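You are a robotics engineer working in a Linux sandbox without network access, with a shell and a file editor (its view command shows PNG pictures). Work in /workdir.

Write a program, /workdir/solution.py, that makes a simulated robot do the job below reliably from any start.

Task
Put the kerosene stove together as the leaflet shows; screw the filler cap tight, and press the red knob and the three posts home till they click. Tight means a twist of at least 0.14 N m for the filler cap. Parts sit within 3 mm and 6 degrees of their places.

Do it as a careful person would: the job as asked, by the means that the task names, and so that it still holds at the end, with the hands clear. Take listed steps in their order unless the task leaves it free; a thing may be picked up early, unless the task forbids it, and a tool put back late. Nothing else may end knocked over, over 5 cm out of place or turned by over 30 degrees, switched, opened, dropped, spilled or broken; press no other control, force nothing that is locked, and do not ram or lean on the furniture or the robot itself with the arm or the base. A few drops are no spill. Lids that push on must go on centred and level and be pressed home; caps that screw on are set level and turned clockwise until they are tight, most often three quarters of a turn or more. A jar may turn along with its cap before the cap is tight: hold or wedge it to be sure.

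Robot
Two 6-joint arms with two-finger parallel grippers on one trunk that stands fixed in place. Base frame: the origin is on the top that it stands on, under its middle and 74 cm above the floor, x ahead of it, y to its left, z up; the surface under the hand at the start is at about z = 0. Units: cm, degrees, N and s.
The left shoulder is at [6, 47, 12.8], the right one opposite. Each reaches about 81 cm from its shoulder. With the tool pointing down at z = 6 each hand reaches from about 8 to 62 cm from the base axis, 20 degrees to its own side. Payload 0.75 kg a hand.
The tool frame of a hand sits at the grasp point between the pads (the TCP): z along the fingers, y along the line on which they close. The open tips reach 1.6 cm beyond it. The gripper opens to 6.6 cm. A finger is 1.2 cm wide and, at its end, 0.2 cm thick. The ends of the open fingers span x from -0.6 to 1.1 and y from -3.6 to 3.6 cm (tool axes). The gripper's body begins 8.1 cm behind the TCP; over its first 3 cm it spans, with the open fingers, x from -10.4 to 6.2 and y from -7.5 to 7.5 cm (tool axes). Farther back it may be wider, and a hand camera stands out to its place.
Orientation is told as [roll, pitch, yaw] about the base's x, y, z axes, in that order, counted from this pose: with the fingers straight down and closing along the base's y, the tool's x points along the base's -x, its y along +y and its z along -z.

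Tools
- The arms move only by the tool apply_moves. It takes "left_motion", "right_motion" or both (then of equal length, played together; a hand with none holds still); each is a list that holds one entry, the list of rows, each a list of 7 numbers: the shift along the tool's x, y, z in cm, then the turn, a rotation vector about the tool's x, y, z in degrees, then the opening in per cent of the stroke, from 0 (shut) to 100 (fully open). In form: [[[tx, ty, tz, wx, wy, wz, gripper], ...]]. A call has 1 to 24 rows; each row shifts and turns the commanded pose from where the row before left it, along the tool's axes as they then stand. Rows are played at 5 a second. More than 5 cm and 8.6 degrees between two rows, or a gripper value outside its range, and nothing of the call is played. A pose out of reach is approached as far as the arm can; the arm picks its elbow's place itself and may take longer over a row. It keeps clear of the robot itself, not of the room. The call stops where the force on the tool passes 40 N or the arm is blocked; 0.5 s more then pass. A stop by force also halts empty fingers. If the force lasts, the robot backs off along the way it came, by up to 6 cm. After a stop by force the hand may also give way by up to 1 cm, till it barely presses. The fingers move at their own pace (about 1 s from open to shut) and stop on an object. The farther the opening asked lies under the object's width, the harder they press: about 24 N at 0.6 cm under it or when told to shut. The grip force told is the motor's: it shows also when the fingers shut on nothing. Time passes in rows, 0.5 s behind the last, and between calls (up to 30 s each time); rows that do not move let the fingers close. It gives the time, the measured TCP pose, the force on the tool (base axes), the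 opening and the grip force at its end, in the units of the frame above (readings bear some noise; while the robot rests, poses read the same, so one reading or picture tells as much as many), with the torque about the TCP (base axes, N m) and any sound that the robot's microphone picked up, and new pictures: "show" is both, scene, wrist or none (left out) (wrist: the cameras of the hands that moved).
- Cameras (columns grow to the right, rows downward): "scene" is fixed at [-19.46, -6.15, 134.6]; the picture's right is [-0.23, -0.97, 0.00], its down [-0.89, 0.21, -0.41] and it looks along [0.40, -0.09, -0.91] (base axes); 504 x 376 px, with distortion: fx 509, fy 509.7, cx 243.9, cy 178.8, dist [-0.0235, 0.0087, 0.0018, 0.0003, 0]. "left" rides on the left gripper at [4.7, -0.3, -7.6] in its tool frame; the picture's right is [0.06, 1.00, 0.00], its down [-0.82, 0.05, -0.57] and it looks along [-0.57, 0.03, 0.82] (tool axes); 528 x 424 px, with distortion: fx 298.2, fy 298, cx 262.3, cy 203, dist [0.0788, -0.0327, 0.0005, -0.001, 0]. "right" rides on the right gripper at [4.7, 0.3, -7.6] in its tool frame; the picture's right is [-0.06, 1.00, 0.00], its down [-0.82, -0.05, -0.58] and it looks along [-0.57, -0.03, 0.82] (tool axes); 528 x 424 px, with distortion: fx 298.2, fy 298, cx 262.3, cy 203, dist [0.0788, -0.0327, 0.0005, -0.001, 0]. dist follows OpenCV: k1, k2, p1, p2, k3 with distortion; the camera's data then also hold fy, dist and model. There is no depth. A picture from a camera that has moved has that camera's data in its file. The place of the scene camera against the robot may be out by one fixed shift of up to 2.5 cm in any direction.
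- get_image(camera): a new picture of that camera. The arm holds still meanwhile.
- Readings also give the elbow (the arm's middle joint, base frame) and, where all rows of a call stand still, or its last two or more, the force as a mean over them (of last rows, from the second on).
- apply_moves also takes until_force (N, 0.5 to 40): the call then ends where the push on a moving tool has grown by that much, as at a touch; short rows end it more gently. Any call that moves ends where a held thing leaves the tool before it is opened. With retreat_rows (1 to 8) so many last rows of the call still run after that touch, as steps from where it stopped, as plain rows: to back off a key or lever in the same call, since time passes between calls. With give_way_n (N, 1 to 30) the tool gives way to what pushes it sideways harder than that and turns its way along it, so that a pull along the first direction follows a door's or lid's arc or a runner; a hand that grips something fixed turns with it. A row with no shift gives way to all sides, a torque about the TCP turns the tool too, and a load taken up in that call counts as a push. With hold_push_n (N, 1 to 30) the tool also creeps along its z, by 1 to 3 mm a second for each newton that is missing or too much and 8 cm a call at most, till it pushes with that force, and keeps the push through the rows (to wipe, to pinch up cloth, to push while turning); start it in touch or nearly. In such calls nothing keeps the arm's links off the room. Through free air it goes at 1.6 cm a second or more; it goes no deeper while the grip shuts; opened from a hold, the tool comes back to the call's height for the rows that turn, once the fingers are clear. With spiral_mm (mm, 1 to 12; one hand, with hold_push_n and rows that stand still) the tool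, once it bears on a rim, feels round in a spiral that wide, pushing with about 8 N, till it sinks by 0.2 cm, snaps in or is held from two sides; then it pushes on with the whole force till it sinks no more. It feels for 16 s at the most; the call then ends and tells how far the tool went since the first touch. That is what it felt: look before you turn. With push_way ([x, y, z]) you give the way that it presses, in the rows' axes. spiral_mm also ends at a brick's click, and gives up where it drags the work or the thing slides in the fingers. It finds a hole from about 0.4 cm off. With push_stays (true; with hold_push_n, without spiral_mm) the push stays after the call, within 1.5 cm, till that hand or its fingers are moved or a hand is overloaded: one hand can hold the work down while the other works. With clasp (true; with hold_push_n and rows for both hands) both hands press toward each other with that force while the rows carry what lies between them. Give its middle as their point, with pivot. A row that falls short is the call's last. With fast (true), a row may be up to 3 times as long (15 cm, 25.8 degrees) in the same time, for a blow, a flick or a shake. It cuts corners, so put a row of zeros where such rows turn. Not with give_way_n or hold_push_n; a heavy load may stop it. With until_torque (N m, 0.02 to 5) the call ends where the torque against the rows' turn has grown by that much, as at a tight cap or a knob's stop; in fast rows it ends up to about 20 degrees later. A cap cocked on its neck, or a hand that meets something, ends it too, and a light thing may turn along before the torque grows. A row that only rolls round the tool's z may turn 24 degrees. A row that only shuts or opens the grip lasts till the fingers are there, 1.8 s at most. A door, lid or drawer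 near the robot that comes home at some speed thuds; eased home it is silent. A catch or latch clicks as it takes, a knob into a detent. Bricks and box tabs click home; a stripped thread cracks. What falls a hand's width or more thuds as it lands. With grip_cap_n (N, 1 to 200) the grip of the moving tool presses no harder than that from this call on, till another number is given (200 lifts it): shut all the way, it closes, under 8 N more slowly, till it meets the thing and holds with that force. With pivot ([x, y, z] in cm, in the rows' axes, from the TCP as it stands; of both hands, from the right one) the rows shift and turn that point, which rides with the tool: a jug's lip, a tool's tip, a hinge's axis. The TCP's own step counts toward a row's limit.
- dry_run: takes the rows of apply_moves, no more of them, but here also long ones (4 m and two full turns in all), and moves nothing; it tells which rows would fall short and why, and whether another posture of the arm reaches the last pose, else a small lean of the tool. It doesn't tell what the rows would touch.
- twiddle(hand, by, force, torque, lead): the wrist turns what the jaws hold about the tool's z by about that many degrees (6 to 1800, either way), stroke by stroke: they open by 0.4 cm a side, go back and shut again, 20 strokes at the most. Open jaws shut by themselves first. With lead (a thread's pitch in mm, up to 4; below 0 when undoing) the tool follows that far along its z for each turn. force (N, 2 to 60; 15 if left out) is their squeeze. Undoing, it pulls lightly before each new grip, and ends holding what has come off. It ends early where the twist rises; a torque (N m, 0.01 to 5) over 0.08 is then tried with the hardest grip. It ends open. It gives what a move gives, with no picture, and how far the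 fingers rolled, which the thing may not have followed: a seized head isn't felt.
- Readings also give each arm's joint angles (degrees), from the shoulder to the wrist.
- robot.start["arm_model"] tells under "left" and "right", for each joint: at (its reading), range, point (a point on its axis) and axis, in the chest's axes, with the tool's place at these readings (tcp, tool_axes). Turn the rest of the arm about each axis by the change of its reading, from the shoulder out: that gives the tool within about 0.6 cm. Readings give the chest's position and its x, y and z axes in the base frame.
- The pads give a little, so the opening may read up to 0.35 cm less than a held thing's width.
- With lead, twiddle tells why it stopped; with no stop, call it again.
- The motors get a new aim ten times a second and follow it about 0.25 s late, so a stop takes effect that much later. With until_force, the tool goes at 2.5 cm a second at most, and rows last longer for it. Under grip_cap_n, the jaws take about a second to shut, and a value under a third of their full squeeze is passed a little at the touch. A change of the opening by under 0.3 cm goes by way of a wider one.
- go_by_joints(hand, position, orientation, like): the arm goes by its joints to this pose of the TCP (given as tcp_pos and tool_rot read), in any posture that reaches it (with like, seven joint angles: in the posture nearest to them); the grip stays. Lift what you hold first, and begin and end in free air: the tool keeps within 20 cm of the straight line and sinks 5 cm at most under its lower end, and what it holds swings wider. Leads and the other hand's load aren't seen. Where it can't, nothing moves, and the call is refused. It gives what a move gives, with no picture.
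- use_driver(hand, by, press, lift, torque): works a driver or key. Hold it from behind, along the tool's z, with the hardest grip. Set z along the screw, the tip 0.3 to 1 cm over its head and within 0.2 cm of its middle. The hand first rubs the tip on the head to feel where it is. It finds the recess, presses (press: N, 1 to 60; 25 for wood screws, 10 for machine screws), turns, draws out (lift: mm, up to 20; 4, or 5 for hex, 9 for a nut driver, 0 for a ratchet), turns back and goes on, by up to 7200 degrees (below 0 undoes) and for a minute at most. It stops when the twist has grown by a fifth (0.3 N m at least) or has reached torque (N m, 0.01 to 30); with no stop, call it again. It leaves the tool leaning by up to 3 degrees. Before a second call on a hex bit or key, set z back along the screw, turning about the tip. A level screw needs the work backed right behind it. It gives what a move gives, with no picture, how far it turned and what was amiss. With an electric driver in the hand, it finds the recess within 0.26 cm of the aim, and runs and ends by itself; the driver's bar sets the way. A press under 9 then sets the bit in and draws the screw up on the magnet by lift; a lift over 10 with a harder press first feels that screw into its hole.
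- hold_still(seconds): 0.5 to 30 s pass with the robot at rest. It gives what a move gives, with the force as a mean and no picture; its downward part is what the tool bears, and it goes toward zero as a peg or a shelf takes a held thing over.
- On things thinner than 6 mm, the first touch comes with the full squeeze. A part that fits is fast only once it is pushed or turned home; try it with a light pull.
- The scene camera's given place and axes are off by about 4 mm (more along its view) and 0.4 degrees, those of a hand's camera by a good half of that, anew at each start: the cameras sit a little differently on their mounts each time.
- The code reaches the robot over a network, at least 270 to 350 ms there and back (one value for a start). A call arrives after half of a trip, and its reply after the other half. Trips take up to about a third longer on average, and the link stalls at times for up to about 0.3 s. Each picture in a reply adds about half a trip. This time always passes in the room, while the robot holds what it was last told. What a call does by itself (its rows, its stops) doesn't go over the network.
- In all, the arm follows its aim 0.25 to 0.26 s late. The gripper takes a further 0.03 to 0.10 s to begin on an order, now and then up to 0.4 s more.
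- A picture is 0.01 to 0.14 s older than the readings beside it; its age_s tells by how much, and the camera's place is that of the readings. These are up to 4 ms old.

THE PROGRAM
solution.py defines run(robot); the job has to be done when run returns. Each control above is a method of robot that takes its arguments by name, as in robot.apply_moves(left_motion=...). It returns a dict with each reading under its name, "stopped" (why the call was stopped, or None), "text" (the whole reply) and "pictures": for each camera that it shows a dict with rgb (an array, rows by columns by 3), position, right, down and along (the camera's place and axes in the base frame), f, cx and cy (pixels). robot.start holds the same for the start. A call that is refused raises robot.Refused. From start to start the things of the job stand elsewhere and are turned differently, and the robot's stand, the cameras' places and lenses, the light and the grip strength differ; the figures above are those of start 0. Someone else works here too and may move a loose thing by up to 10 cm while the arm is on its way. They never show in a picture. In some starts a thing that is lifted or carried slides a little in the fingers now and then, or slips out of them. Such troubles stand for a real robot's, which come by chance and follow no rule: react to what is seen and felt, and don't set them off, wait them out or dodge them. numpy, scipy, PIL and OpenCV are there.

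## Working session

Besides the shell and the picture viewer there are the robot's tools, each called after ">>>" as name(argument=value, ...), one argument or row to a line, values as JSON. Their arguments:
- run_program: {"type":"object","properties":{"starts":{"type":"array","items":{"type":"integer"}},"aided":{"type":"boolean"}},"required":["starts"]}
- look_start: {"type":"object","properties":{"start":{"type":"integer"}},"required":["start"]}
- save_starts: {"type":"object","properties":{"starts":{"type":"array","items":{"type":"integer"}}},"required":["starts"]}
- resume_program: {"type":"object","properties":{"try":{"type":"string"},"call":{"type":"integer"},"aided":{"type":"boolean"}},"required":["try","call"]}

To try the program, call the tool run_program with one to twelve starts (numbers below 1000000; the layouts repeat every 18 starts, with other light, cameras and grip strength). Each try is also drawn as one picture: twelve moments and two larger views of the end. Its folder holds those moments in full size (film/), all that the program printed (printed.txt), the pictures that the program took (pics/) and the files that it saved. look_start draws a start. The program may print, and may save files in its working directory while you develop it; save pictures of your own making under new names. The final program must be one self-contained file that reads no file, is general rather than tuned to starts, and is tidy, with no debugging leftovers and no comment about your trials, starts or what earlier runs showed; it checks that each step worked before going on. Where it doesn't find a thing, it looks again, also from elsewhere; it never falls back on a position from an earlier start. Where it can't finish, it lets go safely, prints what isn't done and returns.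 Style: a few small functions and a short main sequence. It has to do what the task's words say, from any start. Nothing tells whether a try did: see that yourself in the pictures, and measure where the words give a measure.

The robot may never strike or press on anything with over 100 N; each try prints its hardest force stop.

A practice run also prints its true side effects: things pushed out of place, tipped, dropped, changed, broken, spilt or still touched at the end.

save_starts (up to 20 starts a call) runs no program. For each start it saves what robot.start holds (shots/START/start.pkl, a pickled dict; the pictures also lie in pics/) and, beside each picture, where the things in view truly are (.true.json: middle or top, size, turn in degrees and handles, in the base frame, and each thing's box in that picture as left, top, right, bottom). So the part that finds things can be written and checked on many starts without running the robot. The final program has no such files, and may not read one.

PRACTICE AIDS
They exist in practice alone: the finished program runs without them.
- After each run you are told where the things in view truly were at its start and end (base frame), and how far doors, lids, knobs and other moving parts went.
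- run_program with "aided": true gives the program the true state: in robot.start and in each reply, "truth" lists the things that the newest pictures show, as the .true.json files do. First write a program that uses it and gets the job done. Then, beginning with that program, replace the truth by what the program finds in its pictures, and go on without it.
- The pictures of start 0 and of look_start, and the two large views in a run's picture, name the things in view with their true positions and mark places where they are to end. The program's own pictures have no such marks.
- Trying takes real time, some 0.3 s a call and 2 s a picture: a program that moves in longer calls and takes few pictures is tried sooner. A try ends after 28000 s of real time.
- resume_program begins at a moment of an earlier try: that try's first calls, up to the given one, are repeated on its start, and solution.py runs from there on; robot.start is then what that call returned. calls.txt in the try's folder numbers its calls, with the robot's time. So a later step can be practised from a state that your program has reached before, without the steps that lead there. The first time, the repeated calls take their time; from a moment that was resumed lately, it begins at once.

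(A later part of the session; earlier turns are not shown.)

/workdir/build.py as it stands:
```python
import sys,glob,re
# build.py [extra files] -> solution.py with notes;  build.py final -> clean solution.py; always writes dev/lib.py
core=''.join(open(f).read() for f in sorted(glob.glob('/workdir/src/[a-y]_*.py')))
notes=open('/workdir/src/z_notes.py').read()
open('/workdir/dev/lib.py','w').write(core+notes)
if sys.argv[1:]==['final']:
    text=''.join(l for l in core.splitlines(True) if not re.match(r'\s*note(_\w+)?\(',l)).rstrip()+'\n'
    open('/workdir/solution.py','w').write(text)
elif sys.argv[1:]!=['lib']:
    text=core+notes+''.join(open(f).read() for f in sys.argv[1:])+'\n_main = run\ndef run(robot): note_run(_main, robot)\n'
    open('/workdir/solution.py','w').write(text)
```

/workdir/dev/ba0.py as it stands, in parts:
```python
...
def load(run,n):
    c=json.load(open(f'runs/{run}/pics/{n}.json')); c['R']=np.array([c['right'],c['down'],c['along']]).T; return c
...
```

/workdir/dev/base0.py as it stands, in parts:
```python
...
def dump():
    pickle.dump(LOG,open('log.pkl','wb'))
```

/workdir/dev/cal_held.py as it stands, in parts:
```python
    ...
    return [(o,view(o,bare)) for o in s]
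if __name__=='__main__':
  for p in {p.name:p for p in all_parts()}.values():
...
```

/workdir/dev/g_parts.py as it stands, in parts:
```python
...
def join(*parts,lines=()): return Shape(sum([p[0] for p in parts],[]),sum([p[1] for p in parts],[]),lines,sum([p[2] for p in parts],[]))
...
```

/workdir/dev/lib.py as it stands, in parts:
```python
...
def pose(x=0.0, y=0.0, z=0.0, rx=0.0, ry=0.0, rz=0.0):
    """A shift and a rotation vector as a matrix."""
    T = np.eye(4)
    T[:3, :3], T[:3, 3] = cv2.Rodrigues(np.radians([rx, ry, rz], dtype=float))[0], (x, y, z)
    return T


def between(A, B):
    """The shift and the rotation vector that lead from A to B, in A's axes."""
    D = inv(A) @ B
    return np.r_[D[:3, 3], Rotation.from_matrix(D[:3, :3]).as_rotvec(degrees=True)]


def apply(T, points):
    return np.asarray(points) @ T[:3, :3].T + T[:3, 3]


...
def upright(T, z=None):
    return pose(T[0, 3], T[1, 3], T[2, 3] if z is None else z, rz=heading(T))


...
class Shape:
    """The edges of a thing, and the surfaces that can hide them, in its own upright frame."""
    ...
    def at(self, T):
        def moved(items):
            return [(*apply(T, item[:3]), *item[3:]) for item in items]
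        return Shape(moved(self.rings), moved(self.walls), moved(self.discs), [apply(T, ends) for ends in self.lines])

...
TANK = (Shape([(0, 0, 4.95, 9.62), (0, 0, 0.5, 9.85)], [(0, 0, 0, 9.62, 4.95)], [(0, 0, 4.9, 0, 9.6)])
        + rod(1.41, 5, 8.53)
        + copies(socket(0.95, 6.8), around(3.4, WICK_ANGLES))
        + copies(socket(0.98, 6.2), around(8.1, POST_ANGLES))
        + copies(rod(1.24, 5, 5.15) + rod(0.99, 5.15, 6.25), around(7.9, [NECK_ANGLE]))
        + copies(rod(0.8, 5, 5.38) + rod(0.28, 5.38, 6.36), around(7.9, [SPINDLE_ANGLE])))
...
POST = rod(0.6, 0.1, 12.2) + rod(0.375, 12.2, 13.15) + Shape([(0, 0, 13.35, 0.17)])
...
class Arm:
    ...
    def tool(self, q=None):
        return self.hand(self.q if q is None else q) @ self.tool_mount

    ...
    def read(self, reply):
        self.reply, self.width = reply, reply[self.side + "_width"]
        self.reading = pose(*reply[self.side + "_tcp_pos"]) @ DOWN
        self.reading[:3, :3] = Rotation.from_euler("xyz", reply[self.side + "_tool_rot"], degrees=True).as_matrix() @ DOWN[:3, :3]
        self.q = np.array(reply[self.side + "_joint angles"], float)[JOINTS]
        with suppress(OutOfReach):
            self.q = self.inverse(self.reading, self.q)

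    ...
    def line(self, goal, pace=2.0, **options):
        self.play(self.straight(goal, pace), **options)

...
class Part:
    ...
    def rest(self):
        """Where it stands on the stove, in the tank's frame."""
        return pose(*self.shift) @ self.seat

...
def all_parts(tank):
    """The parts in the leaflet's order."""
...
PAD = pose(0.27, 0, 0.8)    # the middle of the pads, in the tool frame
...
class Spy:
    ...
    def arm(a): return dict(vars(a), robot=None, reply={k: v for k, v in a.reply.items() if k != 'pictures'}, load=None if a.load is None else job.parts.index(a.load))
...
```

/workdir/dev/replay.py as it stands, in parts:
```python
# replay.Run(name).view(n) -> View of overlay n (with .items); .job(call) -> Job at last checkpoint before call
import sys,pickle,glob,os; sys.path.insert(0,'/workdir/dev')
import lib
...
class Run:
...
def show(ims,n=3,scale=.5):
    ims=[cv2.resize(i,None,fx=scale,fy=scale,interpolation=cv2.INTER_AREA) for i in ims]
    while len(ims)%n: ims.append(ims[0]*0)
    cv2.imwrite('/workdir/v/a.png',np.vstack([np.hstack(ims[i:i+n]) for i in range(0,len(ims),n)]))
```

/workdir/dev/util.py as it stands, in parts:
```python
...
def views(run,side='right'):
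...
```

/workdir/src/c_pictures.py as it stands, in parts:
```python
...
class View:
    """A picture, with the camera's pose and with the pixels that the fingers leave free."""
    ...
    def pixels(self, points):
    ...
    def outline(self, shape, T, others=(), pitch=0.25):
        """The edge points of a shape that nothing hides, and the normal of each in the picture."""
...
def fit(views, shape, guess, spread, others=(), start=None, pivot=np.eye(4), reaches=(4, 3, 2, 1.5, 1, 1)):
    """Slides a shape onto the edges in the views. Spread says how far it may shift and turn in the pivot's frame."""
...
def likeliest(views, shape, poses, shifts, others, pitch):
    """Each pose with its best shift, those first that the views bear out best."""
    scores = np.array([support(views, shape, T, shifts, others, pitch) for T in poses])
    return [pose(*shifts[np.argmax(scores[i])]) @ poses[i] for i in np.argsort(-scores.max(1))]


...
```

```bash
cd /workdir; python3 dev/ins.py '030*' post x | head -120
```

```text
start104 c581 L16.0  trim [0.14, 0.13] | 0.21 0.12 1.02 F7.0 XX aught on a rim
start104 c596 L16.0  trim [-0.06, 0.18] | 0.19 0.09 0.96 F5.5 XX aught on a rim
start104 c605 L16.0  trim [-0.02, -0.04] | 0.31 0.08 0.98 F7.8 XX aught on a rim
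start104 c620 L16.0  trim [-0.05, -0.05] | 0.13 0.05 0.95 F4.5 | 0.44 0.14 0.93 F10.6 XX as not clicked
start104 c641 L16.0  trim [-0.1, 0.07] | 0.35 0.05 0.97 F5.3 XX aught on a rim
start104 c652 L16.0  trim [0.03, -0.02] | 0.20 0.06 0.95 F6.0 XX aught on a rim
start104 c662 L16.0  trim [0.06, -0.0] | 0.27 0.12 0.95 F7.6 XX aught on a rim XX t where it was XX t where it was
start104 c834 L8.0  trim [0.01, 0.01] | 0.22 0.11 0.88 F5.4 XX aught on a rim
start104 c849 L8.0  trim [0.08, 0.07] | 0.10 0.16 0.96 F5.6 XX aught on a rim
start104 c882 L32.0  trim [-0.01, 0.03] | -0.20 0.17 1.03 F7.1 XX aught on a rim
start104 c892 L32.0  trim [0.02, 0.04] | -0.26 0.09 1.02 F5.6 XX aught on a rim
start104 c904 L32.0  trim [-0.04, -0.04] | -0.34 0.09 1.10 F5.3 XX aught on a rim
start105 c531 L16.0  trim [-0.01, -0.14] | 0.05 0.00 0.65 F1.1 | -0.18 0.02 -0.07 F9.7 CHK 0.52 -0.03 -0.08 -0.02
start105 c555 L16.0  trim [-0.02, -0.02] | 0.01 0.03 0.66 F0.9 | -0.08 0.02 -0.01 F8.8 CHK 0.7 -0.01 0.04 0.04
start105 c578 L24.0  trim [-0.04, -0.03] | 0.07 0.00 0.69 F1.2 | 0.09 0.05 -0.08 F3.6 CHK 0.67 0. -0. -0.02
start106 c623 L16.0  trim [-0.03, -0.02] | 0.14 -0.04 0.44 F1.1 | -0.04 -0.06 -0.18 F4.2 CHK 0.48 -0.01 -0.1 0.01
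start106 c644 L8.0  trim [0.04, -0.02] | 0.25 -0.13 1.09 F10.2 XX aught on a rim
start106 c653 L8.0  trim [-0.0, -0.03] | 0.31 -0.05 1.03 F8.5 XX aught on a rim
start106 c666 L8.0  trim [0.04, 0.0] | 0.20 -0.03 0.99 F8.1 XX aught on a rim
start106 c681 L8.0  trim [-0.07, 0.03] | 0.23 -0.14 0.93 F7.6 XX aught on a rim
start106 c692 L8.0  trim [-0.04, -0.02] | 0.22 0.03 0.78 F3.1 | 0.08 0.01 -0.16 F2.8 CHK 0.59 -0. 0.02 0.
start106 c712 L24.0  trim [-0.04, -0.04] | 0.11 0.01 0.69 F0.6 | 0.11 0.01 -0.11 F5.0 CHK 0.68 -0.02 -0.02 -0.03
start107 c526 L16.0  trim [-0.05, 0.03] | 0.04 -0.04 0.56 F1.4 | -0.01 -0.00 -0.14 F7.6 CHK 0.48 -0.02 -0.05 0.06
start107 c550 L16.0  trim [-0.05, 0.01] | -0.04 -0.06 0.72 F1.4 | -0.05 -0.06 -0.13 F6.4 CHK 0.66 -0.03 0.05 0.07
start107 c570 L24.0  trim [-0.0, -0.03] | 0.13 0.14 0.91 F5.5 XX aught on a rim
start107 c585 L24.0  trim [0.04, -0.05] | 0.09 0.09 0.89 F1.9 | 0.12 0.07 -0.07 F4.8 CHK 0.63 -0.01 -0.02 0.01
start108 c590 L16.0  trim [0.07, -0.03] | 0.04 0.15 1.04 F3.2 XX aught on a rim
start108 c603 L16.0  trim [0.02, -0.02] | 0.02 -0.00 0.55 F0.5 | 0.04 0.04 0.09 F5.2 CHK 0.5 -0.01 0. 0.01
start108 c630 L16.0  trim [0.13, 0.08] | -0.00 0.06 0.83 F1.5 | -0.03 0.11 -0.05 F4.3 CHK 0.78 -0. 0.01 0.05
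start108 c651 L32.0  trim [-0.02, 0.05] | 0.11 -0.01 0.64 F1.5 | 0.08 -0.06 -0.00 F7.4 CHK 0.62 0.01 -0.04 -0.01
start109 c548 L8.0  trim [-0.09, 0.08] | -0.10 0.02 0.68 F2.0 | -0.09 0.02 0.09 F2.7 CHK 0.63 -0.04 -0.02 0.07
start109 c571 L8.0  trim [-0.04, 0.04] | 0.02 -0.08 0.69 F1.5 | 0.05 -0.09 -0.05 F4.2 CHK 0.67 -0.03 0. 0.07
start109 c592 L8.0  trim [0.04, 0.02] | 0.02 -0.01 0.68 F0.6 | 0.03 -0.03 0.06 F8.4 CHK 0.67 -0.02 -0. 0.06
start110 c588 L8.0  trim [0.0, -0.04] | -0.04 0.04 0.72 F1.2 | -0.01 0.16 0.12 F9.3 CHK 0.68 -0.01 0.02 0.1
start110 c612 L8.0  trim [0.06, -0.02] | -0.01 -0.03 0.87 F5.0 XX aught on a rim
start110 c623 L8.0  trim [0.05, -0.02] | 0.01 0.00 0.89 F4.9 XX aught on a rim
start110 c632 L8.0  trim [-0.01, 0.03] | 0.03 -0.05 0.70 F0.6 | -0.01 -0.00 -0.05 F5.6 CHK 0.68 -0.02 -0.04 0.05
start110 c652 L8.0  trim [0.02, 0.02] | 0.01 0.01 0.65 F1.7 | 0.12 0.00 -0.06 F6.9 CHK 0.65 0.02 0.02 0.01
start111 c547 L16.0  trim [-0.0, 0.07] | 0.04 -0.01 0.76 F1.2 | 0.05 0.05 -0.05 F6.0 CHK 0.49 -0.02 -0.04 0.01
start111 c568 L16.0  trim [-0.02, 0.04] | 0.03 -0.03 0.88 F3.4 | -0.03 -0.06 -0.06 F5.3 CHK 0.68 -0.02 -0.02 0.08
start111 c594 L24.0  trim [0.04, 0.07] | 0.11 0.12 0.94 F5.6 XX aught on a rim
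start111 c608 L24.0  trim [-0.0, 0.05] | 0.10 0.12 0.94 F2.9 | 0.12 0.03 -0.01 F3.6 CHK 0.53 0.01 -0. 0.01
start112 c511 L16.0  trim [0.04, -0.06] | 0.13 -0.10 0.71 F0.6 | 0.06 -0.17 -0.12 F7.7 CHK 0.55 -0.03 -0.12 0.04
start112 c537 L8.0  trim [-0.03, 0.1] | 0.11 -0.35 1.13 F9.3 XX aught on a rim
start112 c546 L8.0  trim [-0.01, -0.04] | 0.52 0.08 1.08 F10.1 XX aught on a rim
start112 c555 L8.0  trim [0.05, 0.0] | 0.46 0.04 1.04 F10.2 XX aught on a rim
start112 c570 L8.0  trim [-0.07, 0.1] | 0.05 -0.00 0.70 F1.3 | 0.04 -0.02 -0.05 F7.8 CHK 0.7 -0.01 0.01 -0.02
start112 c596 L24.0  trim [-0.08, 0.0] | 0.10 -0.02 0.77 F3.8 | 0.05 -0.08 -0.09 F3.4 CHK 0.63 -0.01 0.01 -0.06
start113 c569 L16.0  trim [0.02, 0.04] | 0.05 0.02 0.77 F0.8 | 0.09 0.07 -0.08 F4.6 CHK 0.44 -0.01 -0.02 -0.01
start113 c593 L16.0  trim [-0.03, 0.0] | 0.07 -0.05 0.63 F1.1 | 0.04 0.05 -0.03 F4.8 CHK 0.73 -0.03 -0.01 0.03
start113 c618 L24.0  trim [0.06, 0.0] | 0.03 0.00 0.75 F1.9 | 0.00 0.04 -0.02 F5.8 CHK 0.69 -0. 0.02 0.05
```

```bash
cd /workdir && python3 build.py lib && grep -nE "CHECKPOINT|grasp|closed|load|view|lower|TROUBLE|stove" runs/030_start112/log.txt | sed -n '/CHECKPOINT.*post/,$p' | cut -c1-200 | head -70
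```

```text
809:[490 994] CHECKPOINT 490 post
810:[490 994] grasp post cost 2.62 lean 16.0 heading 67.78 [19.94 -2.18  0.5 ]
814:[493 1002] view 104 pre post 0.64
818:[496 1010] closed 1.09 22.0 off [ 0.03  0.05  0.04 -0.03  0.18  0.03]
821:[500 1017] load 0.52 142 [ 0.02 -0.   -0.17  0.04  1.16  0.01] kept 0.52 slid 0.55
823:[502 1021] load 0.47 142 [-0.02 -0.   -0.02 -0.02  0.4  -0.  ] kept 0.47 slid 0.47
824:[502 1021] stove 0.38 213 [-0.19  0.26  0.03  0.    0.02 -0.02]
825:[502 1021] view 105 post 0.38 213
827:[504 1025] load 0.49 142 [-0.01 -0.   -0.01 -0.06 -0.07 -0.  ] kept 0.49 slid 0.51
828:[504 1025] stove 0.35 279 [-0.02 -0.03 -0.01 -0.    0.01  0.12]
829:[504 1025] view 106 post 0.35 279
843:[511 1036] lower 0.65 0.0 rel [ 0.13 -0.1   0.71 -0.17 -0.18 -0.28] F [0.4, 0.1, 0.6] w 1.09
846:[512 1037] lower 0 4 rel [ 0.06 -0.17 -0.12 -0.39  0.01 -0.57] F [-0.4, -1.4, 7.7] w 1.09
850:[516 1043] stove 0.48 252 [ 0.08 -0.03  0.    0.01  0.01  0.11]
851:[516 1043] view 107 post 0.48 252
853:[516 1043] view 108 check 0.55
854:[516 1043] CHECKPOINT 516 post
855:[516 1043] grasp post cost 0.62 lean 8.0 heading 65.75 [22.04  3.26  0.5 ]
859:[519 1051] view 109 pre post 0.66
863:[522 1059] closed 1.09 21.6 off [-0.04 -0.02 -0.08 -0.17  0.06  0.16]
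866:[526 1068] load 0.59 142 [-0.12  0.   -0.11  0.25  5.74 -0.  ] kept 0.46 slid 0.59
867:[526 1068] stove 0.44 988 [-0.08 -0.08 -0.01 -0.01 -0.02  0.28]
868:[526 1068] view 110 post 0.44 988
870:[528 1072] load 0.63 142 [-0.02  0.01 -0.03  0.13 -0.24 -0.01] kept 0.63 slid 0.66
871:[528 1072] stove 0.41 495 [ 0.12 -0.05 -0.01  0.01 -0.    0.42]
872:[528 1072] view 111 post 0.41 495
874:[530 1076] load 0.63 143 [-0.   -0.   -0.04  0.02 -0.8   0.  ] kept 0.63 slid 0.65
875:[530 1076] stove 0.38 477 [ 0.01 -0.02 -0.01 -0.   -0.    0.1 ]
876:[530 1076] view 112 post 0.38 477
890:[537 1087] lower 0.65 0.0 rel [ 0.11 -0.35  1.13 -0.93  0.52 -0.02] F [0.4, 0.9, 9.3] w 1.09
891:[537 1087] TROUBLE the post has caught on a rim
894:[541 1095] load 0.58 142 [ 0.01 -0.   -0.   -0.29 -1.59  0.01] kept 0.58 slid 0.59
895:[541 1095] stove 0.48 980 [ 0.1   0.02 -0.02  0.    0.04 -0.48]
896:[541 1095] view 113 post 0.48 980
898:[543 1100] load 0.59 142 [ 0.01 -0.   -0.02 -0.06 -0.89 -0.  ] kept 0.59 slid 0.59
899:[543 1100] stove 0.48 603 [-0.   -0.04 -0.06  0.03 -0.   -0.1 ]
900:[543 1100] view 114 post 0.48 603
902:[545 1104] load 0.58 142 [ 0.01  0.    0.   -0.08 -0.48 -0.  ] kept 0.58 slid 0.58
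903:[545 1104] stove 0.43 483 [-0.01 -0.03 -0.04  0.04 -0.02  0.01]
904:[545 1104] view 115 post 0.43 483
907:[546 1106] lower 0.65 0.0 rel [ 0.52  0.08  1.08  0.09 -0.49  0.12] F [2.7, 2.5, 10.1] w 1.09
908:[546 1106] TROUBLE the post has caught on a rim
911:[550 1113] load 0.58 142 [-0.02 -0.   -0.    0.26 -0.59  0.  ] kept 0.58 slid 0.55
912:[550 1113] stove 0.52 842 [ 0.03  0.08 -0.   -0.    0.02 -0.03]
913:[550 1113] view 116 post 0.52 842
915:[552 1118] load 0.6 142 [-0.   -0.   -0.02  0.02 -0.27  0.  ] kept 0.6 slid 0.6
916:[552 1118] stove 0.47 588 [-0.06 -0.06 -0.04  0.03  0.02  0.14]
917:[552 1118] view 117 post 0.47 588
919:[554 1121] load 0.6 142 [ 0.    0.    0.   -0.05 -0.31 -0.  ] kept 0.6 slid 0.61
920:[554 1121] stove 0.43 492 [-0.01 -0.03 -0.02  0.04  0.02 -0.05]
921:[554 1121] view 118 post 0.43 492
924:[555 1124] lower 0.65 0.0 rel [ 0.46  0.04  1.04  0.21 -0.71  0.15] F [2.0, 1.5, 10.2] w 1.09
925:[555 1124] TROUBLE the post has caught on a rim
928:[559 1130] load 0.64 142 [ 0.02 -0.01 -0.   -0.25 -2.24  0.02] kept 0.64 slid 0.66
929:[559 1130] stove 0.49 982 [ 0.06  0.11 -0.05  0.01  0.04 -0.06]
930:[559 1130] view 119 post 0.49 982
932:[561 1135] load 0.69 142 [ 0.01 -0.   -0.   -0.08 -1.06  0.  ] kept 0.69 slid 0.69
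933:[561 1135] stove 0.46 598 [-0.01 -0.04 -0.09  0.1   0.03 -0.18]
934:[561 1135] view 120 post 0.46 598
936:[563 1139] load 0.69 142 [-0.    0.01  0.   -0.03 -0.05 -0.01] kept 0.69 slid 0.69
937:[563 1139] stove 0.39 443 [-0.03 -0.03 -0.1   0.08  0.01 -0.01]
938:[563 1139] view 121 post 0.39 443
952:[570 1150] lower 0.65 0.0 rel [ 0.05 -0.    0.7  -0.22 -0.29 -0.16] F [0.2, 0.6, 1.3] w 1.09
955:[571 1152] lower 0 4 rel [ 0.04 -0.02 -0.05 -0.22 -0.49 -0.22] F [1.1, 0.3, 7.8] w 1.09
959:[575 1158] stove 0.49 834 [ 0.05  0.03 -0.12  0.03  0.03  0.07]
960:[575 1158] view 122 post 0.49 834
962:[575 1158] view 123 check 0.70
963:[575 1158] CHECKPOINT 575 post
964:[575 1158] grasp post cost 1.2 lean 24.0 heading 65.76 [24.42  8.84  0.5 ]
968:[578 1167] view 124 pre post 0.40
```

```bash
cd /workdir && cat > dev/ds1.py <<'EOF'
# dataset of held rods: for each grasp, the looks (picture, tool pose, stove pose, held before/after) and the outcomes
import sys,re; sys.path.insert(0,'/workdir/dev')
from replay import *
def collect(name):
    R=Run(name); out=[]; cur=None; pend=None
    for l in open(R.dir+'/log.txt'):
        m=re.match(r'\[(\d+) \d+\] (.*)',l)
        if not m: continue
        c,t=int(m[1]),m[2]
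        m=re.match(r'grasp (.*) cost \S+ lean (\S+)',t)
        if m: cur=dict(run=name,part=m[1],lean=float(m[2]),looks=[],call=c); out.append(cur); first=True
        if cur is None: continue
        m=re.match(r'load (\S+) \d+ \[(.*?)\]',t)
        if m: pend=(c,np.array(m[2].split(),float),float(m[1]))
        m=re.match(r'view (\d+) ',t)
        if m and pend and pend[0]==c:
            job=R.job(c); arm=job.right; f,e=R.pics[c]
            if 'right' not in e['r']['pictures']: continue
            arm.read(e['r']); ve=R.views[int(m[1])]; tool=arm.tool(); pad=upright(tool@PAD); found=ve['items'][0]
            guess=pad@inv(pose(*pend[1]))@inv(pad)@found
            cur['looks'].append(dict(call=c,file=f,pic=e['r']['pictures']['right'],pose=ve['pose'],tool=tool,found=found,guess=guess,stove=ve['items'][1],score=pend[2],width=arm.width,
                                     placed=[(p.placed,p.rest()) for p in job.parts],n=int(m[1]))); pend=None
        m=re.match(r'lower (\S+) (\S+) rel \[(.*?)\] F \[(.*?)\]',t)
        if m and cur['looks']: cur['looks'][-1].setdefault('lower',[]).append((np.array(m[3].split(),float),eval('['+m[4]+']')))
        if t.startswith('TROUBLE') and cur['looks']: cur['looks'][-1].setdefault('trouble',t[8:])
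        m=re.match(r'check (\S+)',t)
        if m and cur['looks']: cur['looks'][-1].setdefault('check',float(m[1]))
    return [g for g in out if g['looks']]
def view_of(k):
    v=View(dict(k['pic'],rgb=cv2.imread(k['file'])[...,::-1].copy())); v.pose=k['pose']; return v
def stove_of(k):
    parts=all_parts(Part('tank',TANK)); return sum((p.shape.at(r) for p,(pl,r) in zip(parts,k['placed']) if pl),TANK)
if __name__=='__main__':
    D=[g for s in range(104,116) for g in collect(f'030_start{s}')]
    pickle.dump(D,open('dev/held030.pkl','wb'))
    from collections import Counter; print(Counter(g['part'] for g in D), sum(len(g['looks']) for g in D))
EOF
python3 dev/ds1.py
cat > dev/t32.py <<'EOF'
import sys; sys.path.insert(0,'/workdir/dev')
from ds1 import *
D=pickle.load(open('dev/held030.pkl','rb'))
def crop(v,T,txt,shape=POST,s=5,h=34,w=22,draw=True):
    u,vv=v.pixels(apply(T,[0,0,0.1])); u,vv=int(u),int(vv)
    rgb=cv2.copyMakeBorder(v.rgb,60,60,60,60,cv2.BORDER_CONSTANT)[vv+60-h:vv+60+h,u+60-w:u+60+w]
    im=cv2.resize((255*(rgb[...,::-1]/255.)**.6).astype(np.uint8),None,fx=s,fy=s,interpolation=cv2.INTER_CUBIC)
    if draw:
        for x,y in v.pixels(v.outline(shape,T,pitch=.5)[0]): cv2.circle(im,(int((x-u+w+.5)*s),int((y-vv+h+.5)*s)),1,(0,0,255),-1)
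    im=np.ascontiguousarray(im[::-1,::-1]); cv2.putText(im,txt,(2,14),0,.45,(0,255,255),1); return im
if __name__=='__main__':
    ims=[]
    for g in D:
        if g['part']=='post':
            k=g['looks'][0]; ims.append(crop(view_of(k),k['found'],f"{g['run'][-3:]} {k['call']} L{g['lean']:.0f} {'X' if any('trouble' in k for k in g['looks']) else ''}",s=4))
    show(ims,9,1)
EOF
python3 dev/t32.py
```

```text
Counter({'tube': 72, 'post': 30, 'knob': 12, 'cap': 12, 'shield': 12, 'wide sleeve': 11, 'narrow sleeve': 10, 'spreader': 10, 'ring': 9}) 653
```

View /workdir/v/a.png

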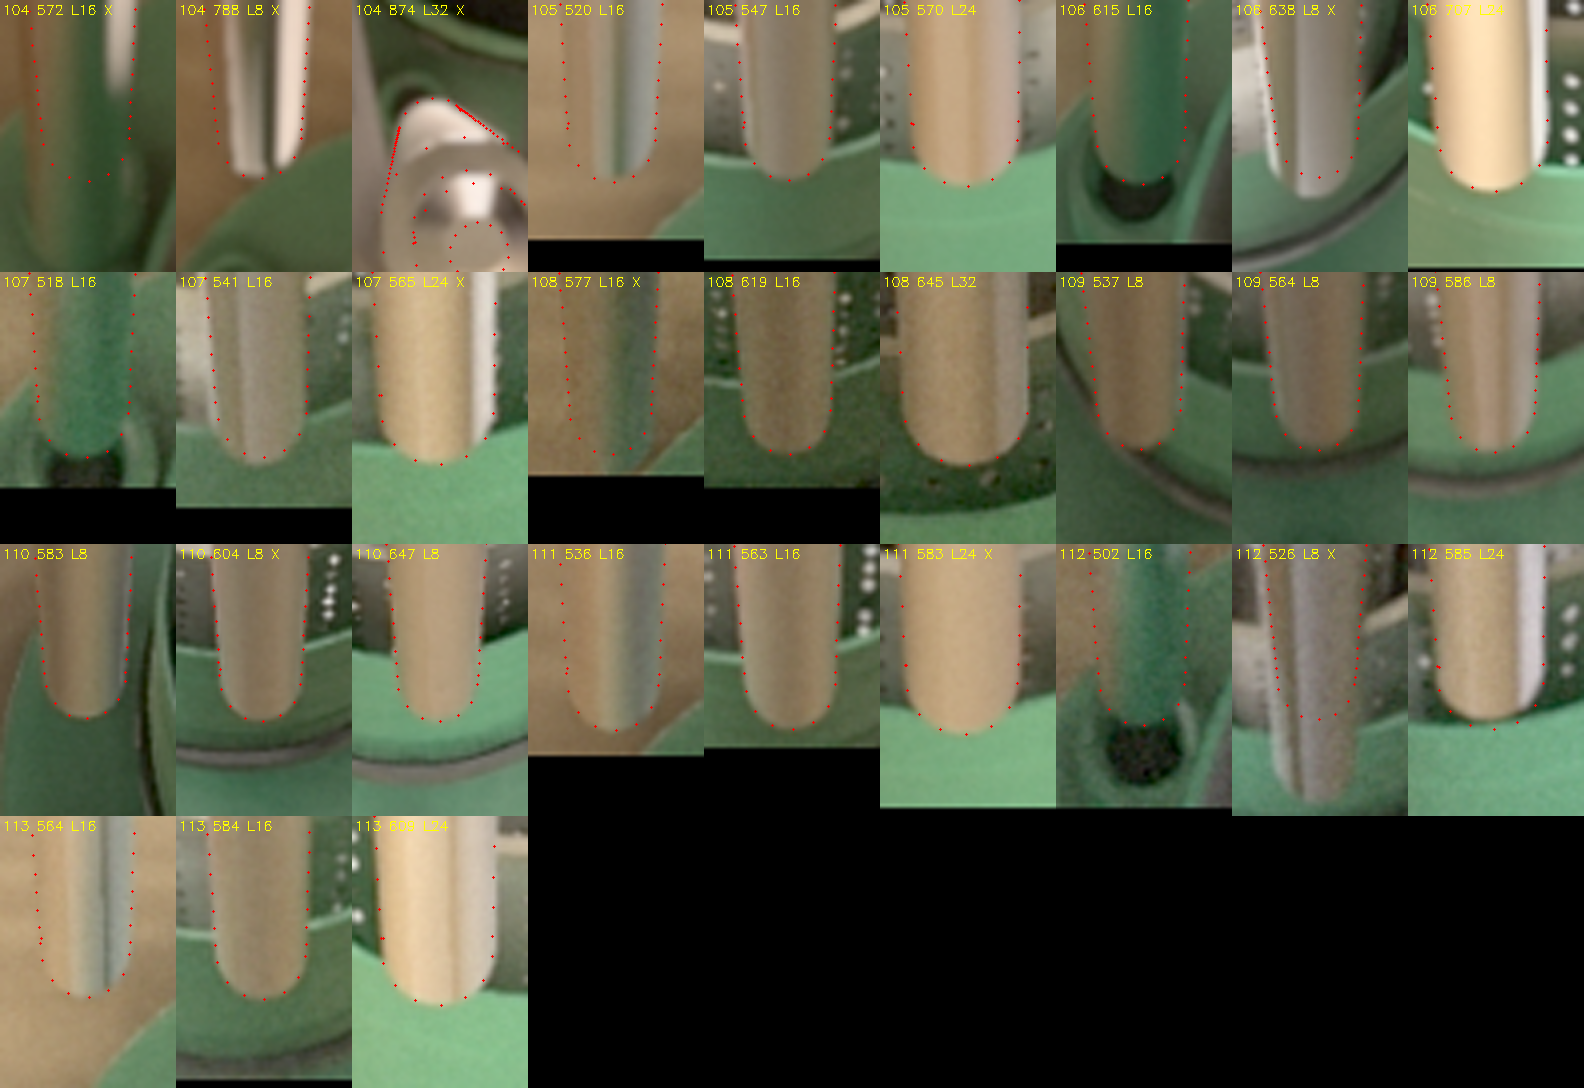

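```bash
cd /workdir && cat > dev/t33.py <<'EOF'
import sys; sys.path.insert(0,'/workdir/dev')
from t32 import *
def measure(shape,name,view,guess,tool,others,verbose=False):
    pad=upright(tool@PAD)
    axis, loose = ((0, 1, 0), (0.3, 0.05, 1, 1, 15, 1.5))
    swung = [pad @ pose(0, 0, 0, *np.multiply(axis, angle)) @ inv(pad) @ guess for angle in range(-16, 17, 2)]
    slides = np.outer(np.arange(-1, 3 if name == "post" else 1.3, 0.1), (0, 0, -1))
    starts = likeliest([view], shape, swung, slides, others, 0.25)
    kept = fit([view], shape, guess, (0.15, 0.05, 0.2, 1, 3, 2), others, guess, inv(guess) @ pad, (6, 4, 3, 2, 1.5, 1, 1))
    slid = max((fit([view], shape, guess, loose, others, start, inv(guess) @ pad) for start in starts[:8]),
               key=lambda found: found.score - norm(between(pad, found.pose @ inv(guess) @ pad) / (15, 50, 30, 450, 400, 450)))
    return (slid if slid.score > kept.score + 0.06 else kept),kept,slid
if __name__=='__main__':
    N=int(sys.argv[1]); shape=POST+Shape(N*[(0,0,0.1,0.6)])
    ims=[]
    for g in D:
        if g['part']!='post': continue
        held=inv(g['looks'][0]['tool'])@g['looks'][0]['guess']; h0=held; line=[]
        for i,k in enumerate(g['looks']):
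            v=view_of(k); f,a,b=measure(shape,'post',v,k['tool']@held,k['tool'],[(stove_of(k),k['stove'])]); held=inv(k['tool'])@f.pose
            d=between(h0,held); o=between(h0,inv(k['tool'])@k['found'])
            line.append(f"{d[0]:.2f},{d[2]:.2f}({o[0]:.2f}) {f.score:.2f}{'*' if f is b else ''}")
            if i==0: ims.append(crop(v,f.pose,f"{g['run'][-3:]} {k['call']} L{g['lean']:.0f}",s=4))
            if 'lower' in k: line.append('XX' if 'trouble' in k else 'ok')
        print(g['run'][-3:],g['call'],' | '.join(line))
    show(ims,9,1)
EOF
python3 dev/t33.py 5
```

```text
104 560 -0.19,-0.02(-0.18) 0.43 | -1.16,-0.05(-0.23) 0.55* | XX | -1.34,-0.01(-0.49) 0.51 | -1.34,-0.01(-0.48) 0.56 | XX | -1.43,-0.00(-0.55) 0.55 | -1.46,0.01(-0.55) 0.55 | XX | -1.67,0.03(-0.64) 0.52 | -1.72,0.01(-0.67) 0.51 | XX | -2.34,0.13(-0.93) 0.53* | -2.33,0.12(-1.09) 0.53 | XX | -2.50,0.15(-1.24) 0.52 | -2.49,0.14(-1.08) 0.51 | XX | -2.59,0.16(-1.31) 0.53 | -2.56,0.15(-1.18) 0.51 | XX
104 777 0.05,-0.08(0.05) 0.57 | 0.07,-0.05(0.06) 0.52 | 0.10,-0.04(0.05) 0.54 | -1.05,0.39(-1.03) 0.64* | -1.04,0.41(-1.04) 0.51 | -1.00,0.44(-1.03) 0.53 | XX | -1.16,0.45(-1.15) 0.49 | -1.17,0.46(-1.17) 0.53 | XX
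104 863 0.20,0.00(0.20) 0.65 | 0.18,0.02(0.21) 0.66 | 0.20,-0.00(0.23) 0.66 | XX | 0.44,0.06(0.48) 0.64 | 0.45,0.11(0.51) 0.64 | -2.19,0.47(0.50) 0.68* | XX | -2.24,0.48(0.63) 0.66 | -0.69,0.22(0.66) 0.73* | -0.70,0.23(0.65) 0.73 | XX
105 510 0.35,-0.15(0.28) 0.55* | 0.34,-0.17(0.32) 0.52 | 0.34,-0.19(0.32) 0.55 | ok
105 536 0.33,-0.11(0.32) 0.59 | 0.33,-0.11(0.33) 0.66 | 0.33,-0.12(0.33) 0.65 | ok
105 560 0.08,-0.24(0.08) 0.57* | 0.09,-0.25(0.09) 0.62 | 0.07,-0.25(0.07) 0.69 | ok
106 603 0.02,-0.02(0.02) 0.56 | 0.04,-0.04(0.04) 0.58 | 0.02,-0.05(0.03) 0.58 | ok
106 628 0.09,-0.09(0.36) 0.55 | 0.08,-0.06(0.70) 0.69 | 0.06,-0.04(0.75) 0.65 | XX | -0.17,-0.02(0.50) 0.67 | -0.20,0.00(0.51) 0.66 | -0.22,0.04(0.53) 0.68 | XX | -0.43,0.05(0.34) 0.66 | -0.45,0.07(0.30) 0.68 | -0.46,0.10(0.27) 0.67 | XX | -0.63,0.10(0.12) 0.68 | -0.64,0.10(0.11) 0.65 | -0.71,0.11(0.07) 0.63 | XX | -0.79,-0.11(-0.39) 0.63* | -0.79,-0.11(-0.76) 0.62 | -0.79,-0.11(-0.77) 0.60 | ok
106 697 0.08,-0.27(0.07) 0.69* | 0.07,-0.27(0.04) 0.68 | 0.07,-0.27(0.07) 0.71 | ok
107 506 0.04,-0.02(0.02) 0.57 | 0.03,-0.04(0.03) 0.60 | ok
107 531 0.19,-0.06(0.28) 0.59 | 0.18,-0.06(0.16) 0.64 | 0.18,-0.08(0.17) 0.63 | ok
107 555 -0.01,-0.07(-0.01) 0.66 | -0.01,-0.07(-0.01) 0.62 | -0.02,-0.08(-0.02) 0.66 | XX | -0.07,-0.08(-0.07) 0.64 | -0.08,-0.08(-0.08) 0.62 | -0.08,-0.08(-0.08) 0.65 | ok
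108 567 0.33,-1.79(0.53) 0.58* | 0.26,-1.77(0.32) 0.55 | 0.29,-1.77(0.28) 0.60 | 0.28,-1.76(0.27) 0.56 | XX | 0.32,-1.80(0.32) 0.50 | 0.28,-1.79(0.26) 0.52 | ok
108 609 0.04,-0.02(0.04) 0.72 | 0.04,-0.01(0.03) 0.77 | 0.03,-0.01(0.03) 0.78 | ok
108 635 -0.03,0.02(-0.03) 0.73 | -0.01,0.02(-0.01) 0.70 | -0.03,0.02(-0.03) 0.72 | ok
109 527 0.10,0.07(0.09) 0.59 | 0.10,0.04(0.04) 0.64 | 0.11,0.06(0.08) 0.68 | ok
109 554 0.01,0.04(-0.00) 0.64 | 0.02,0.03(0.02) 0.66 | 0.05,0.06(0.04) 0.70 | ok
109 576 -0.06,0.05(-0.06) 0.61 | -0.06,0.08(-0.06) 0.62 | -0.06,0.13(-0.08) 0.72 | ok
110 573 0.14,0.10(0.13) 0.63 | 0.11,0.16(0.09) 0.65 | 0.11,0.19(0.10) 0.69 | ok
110 593 0.06,0.10(0.05) 0.72 | 0.05,0.13(0.05) 0.66 | 0.06,0.16(0.06) 0.69 | XX | 0.11,0.15(0.10) 0.71 | 0.11,0.16(0.11) 0.70 | 0.11,0.18(0.11) 0.68 | XX | 0.20,0.15(0.19) 0.71 | 0.20,0.15(0.19) 0.65 | 0.20,0.17(0.19) 0.70 | ok
110 637 0.11,0.12(0.10) 0.67 | 0.10,0.14(0.10) 0.66 | 0.10,0.16(0.09) 0.71 | ok
111 526 0.06,0.01(0.07) 0.58 | 0.06,-0.01(0.05) 0.61 | 0.06,-0.03(0.07) 0.61 | ok
111 552 0.05,0.02(0.05) 0.67 | 0.05,0.03(0.05) 0.64 | 0.06,0.01(0.06) 0.66 | ok
111 573 -0.03,0.04(-0.03) 0.63 | -0.02,0.03(-0.03) 0.60 | -0.03,0.03(-0.03) 0.71 | XX | -0.03,0.04(-0.03) 0.64 | -0.04,0.03(-0.04) 0.60 | -0.04,0.04(-0.04) 0.71 | ok
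112 490 0.10,-0.02(0.10) 0.49 | 0.07,-0.04(0.10) 0.53 | ok
112 516 0.09,-0.14(1.24) 0.50 | 0.13,-0.15(1.21) 0.60 | 0.12,-0.15(1.06) 0.64 | XX | -0.07,-0.16(0.73) 0.55 | -0.03,-0.16(0.54) 0.56 | -0.02,-0.17(0.44) 0.51 | XX | -0.24,-0.20(0.34) 0.57 | -0.21,-0.22(0.29) 0.59 | -0.17,-0.22(0.23) 0.55 | XX | -0.45,-0.22(-0.24) 0.68 | -0.47,-0.21(-0.46) 0.72 | -0.48,-0.22(-0.47) 0.73 | ok
112 575 0.29,-0.42(0.20) 0.62* | 0.31,-0.42(0.30) 0.64 | 0.29,-0.42(0.29) 0.62 | ok
113 554 0.22,-0.08(0.22) 0.53 | 0.23,-0.10(0.23) 0.54 | 0.24,-0.11(0.24) 0.62 | ok
113 574 0.11,-0.04(0.11) 0.66 | 0.11,-0.02(0.11) 0.69 | 0.10,-0.01(0.10) 0.69 | ok
113 599 -0.10,0.09(-0.10) 0.66 | -0.09,0.08(-0.10) 0.64 | -0.11,0.08(-0.11) 0.69 | ok
```

View /workdir/v/a.png

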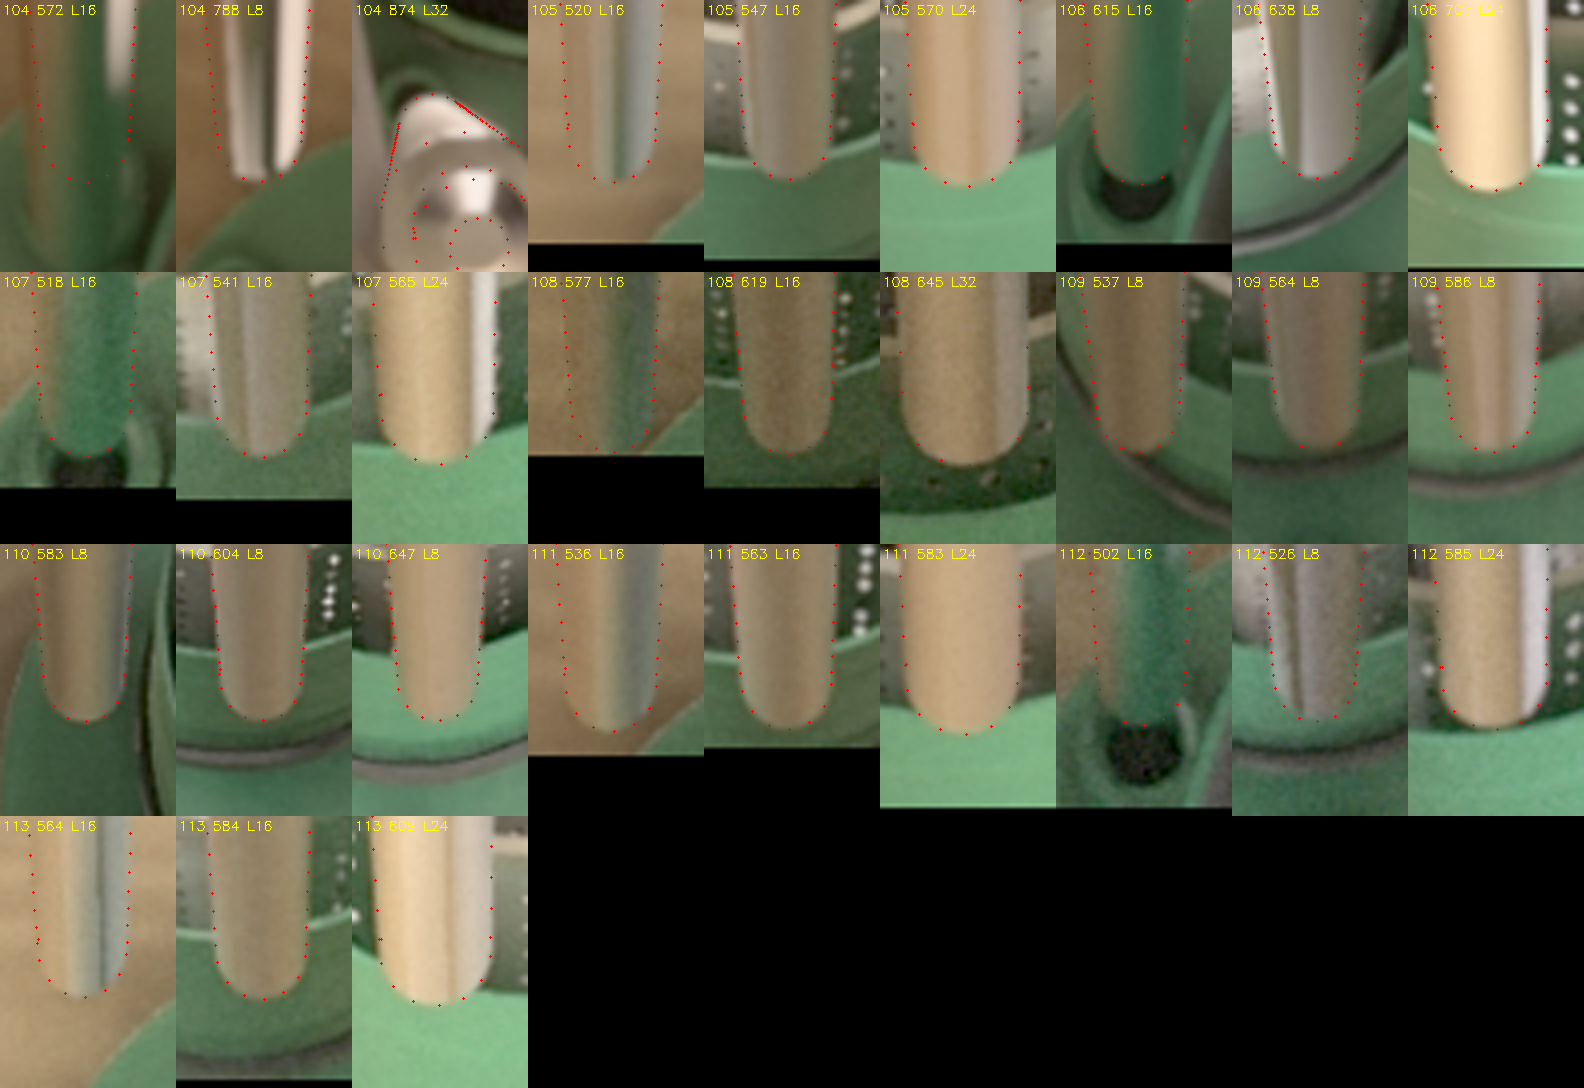

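```bash
cd /workdir && grep -nE "CHECKPOINT|grasp|closed|found|load|view|lower|TROUBLE|stove" runs/030_start104/log.txt | sed -n '/CHECKPOINT.*post/,$p' | cut -c1-170 | head -24; cat > dev/t34.py <<'EOF'
import sys; sys.path.insert(0,'/workdir/dev')
from t32 import *
R=Run('030_start104'); ims=[]
for c in [563,570,572,574,585,587,788,790,792,794]:
    if c in R.pics:
        im=cv2.imread(R.pics[c][0]); im=(255*(im/255.)**.6).astype(np.uint8)[::-1,::-1][130:,140:400]; im=cv2.resize(im,None,fx=1.5,fy=1.5,interpolation=cv2.INTER_CUBIC); cv2.putText(im,str(c),(2,14),0,.5,(0,255,255),1); ims.append(im)
print([c for c in R.pics if c>555][:40])
show(ims,5,1)
EOF
python3 dev/t34.py
```

```text
905:[560 1127] CHECKPOINT 560 post
906:[560 1127] grasp post cost 2.52 lean 16.0 heading 14.14 [33.76 -1.26  0.5 ]
909:[563 1137] found 0.41 122 [-0.29  0.32  0.   -0.11  0.01 -0.  ]
910:[563 1137] view 123 pre post 0.41
914:[566 1145] closed 1.08 28.3 off [-0.02 -0.09  0.36 -0.11 -0.07  0.27]
917:[570 1152] load 0.55 142 [ 0.03  0.03 -0.19  0.44  6.87  0.06] kept 0.41 slid 0.55
919:[572 1156] load 0.5 142 [ 0.01  0.   -0.02 -0.12 -0.87  0.02] kept 0.5 slid 0.51
920:[572 1156] stove 0.36 255 [-0.23  0.38 -0.02 -0.02  0.04  0.01]
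921:[572 1156] view 124 post 0.36 255
923:[574 1160] load 0.46 142 [-0.01  0.   -0.02  0.04 -0.29  0.01] kept 0.46 slid 0.47
924:[574 1160] stove 0.34 272 [-0.03  0.06 -0.02 -0.01  0.01 -0.03]
925:[574 1160] view 125 post 0.34 272
939:[581 1171] lower 0.65 0.0 rel [ 0.21  0.12  1.02  0.2   0.29 -0.13] F [-0.2, 0.8, 7.0] w 1.08
940:[581 1171] TROUBLE the post has caught on a rim
943:[585 1178] load 0.54 142 [ 0.   -0.   -0.01  0.2  -0.96 -0.01] kept 0.54 slid 0.55
945:[587 1182] load 0.5 142 [-0.    0.   -0.02 -0.06 -0.4   0.01] kept 0.5 slid 0.51
946:[587 1182] stove 0.39 242 [ 0.01 -0.02 -0.01 -0.    0.03  0.08]
947:[587 1182] view 126 post 0.39 242
949:[589 1187] load 0.45 142 [-0.01 -0.   -0.01  0.04 -0.04 -0.01] kept 0.45 slid 0.46
950:[589 1187] stove 0.34 245 [ 0.01  0.01 -0.01  0.01  0.    0.02]
951:[589 1187] view 127 post 0.34 245
965:[596 1198] lower 0.65 0.0 rel [ 0.19  0.09  0.96 -0.09  0.08  0.06] F [0.9, 0.3, 5.5] w 1.08
966:[596 1198] TROUBLE the post has caught on a rim
969:[600 1205] load 0.54 142 [ 0.01 -0.   -0.01  0.04 -0.48 -0.  ] kept 0.54 slid 0.55
[560, 563, 570, 572, 574, 585, 587, 589, 600, 602, 604, 609, 611, 613, 630, 632, 634, 645, 647, 649, 656, 658, 660, 667, 678, 684, 687, 690, 693, 696, 699, 702, 705, 708, 711, 714, 717, 720, 723, 726]
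```

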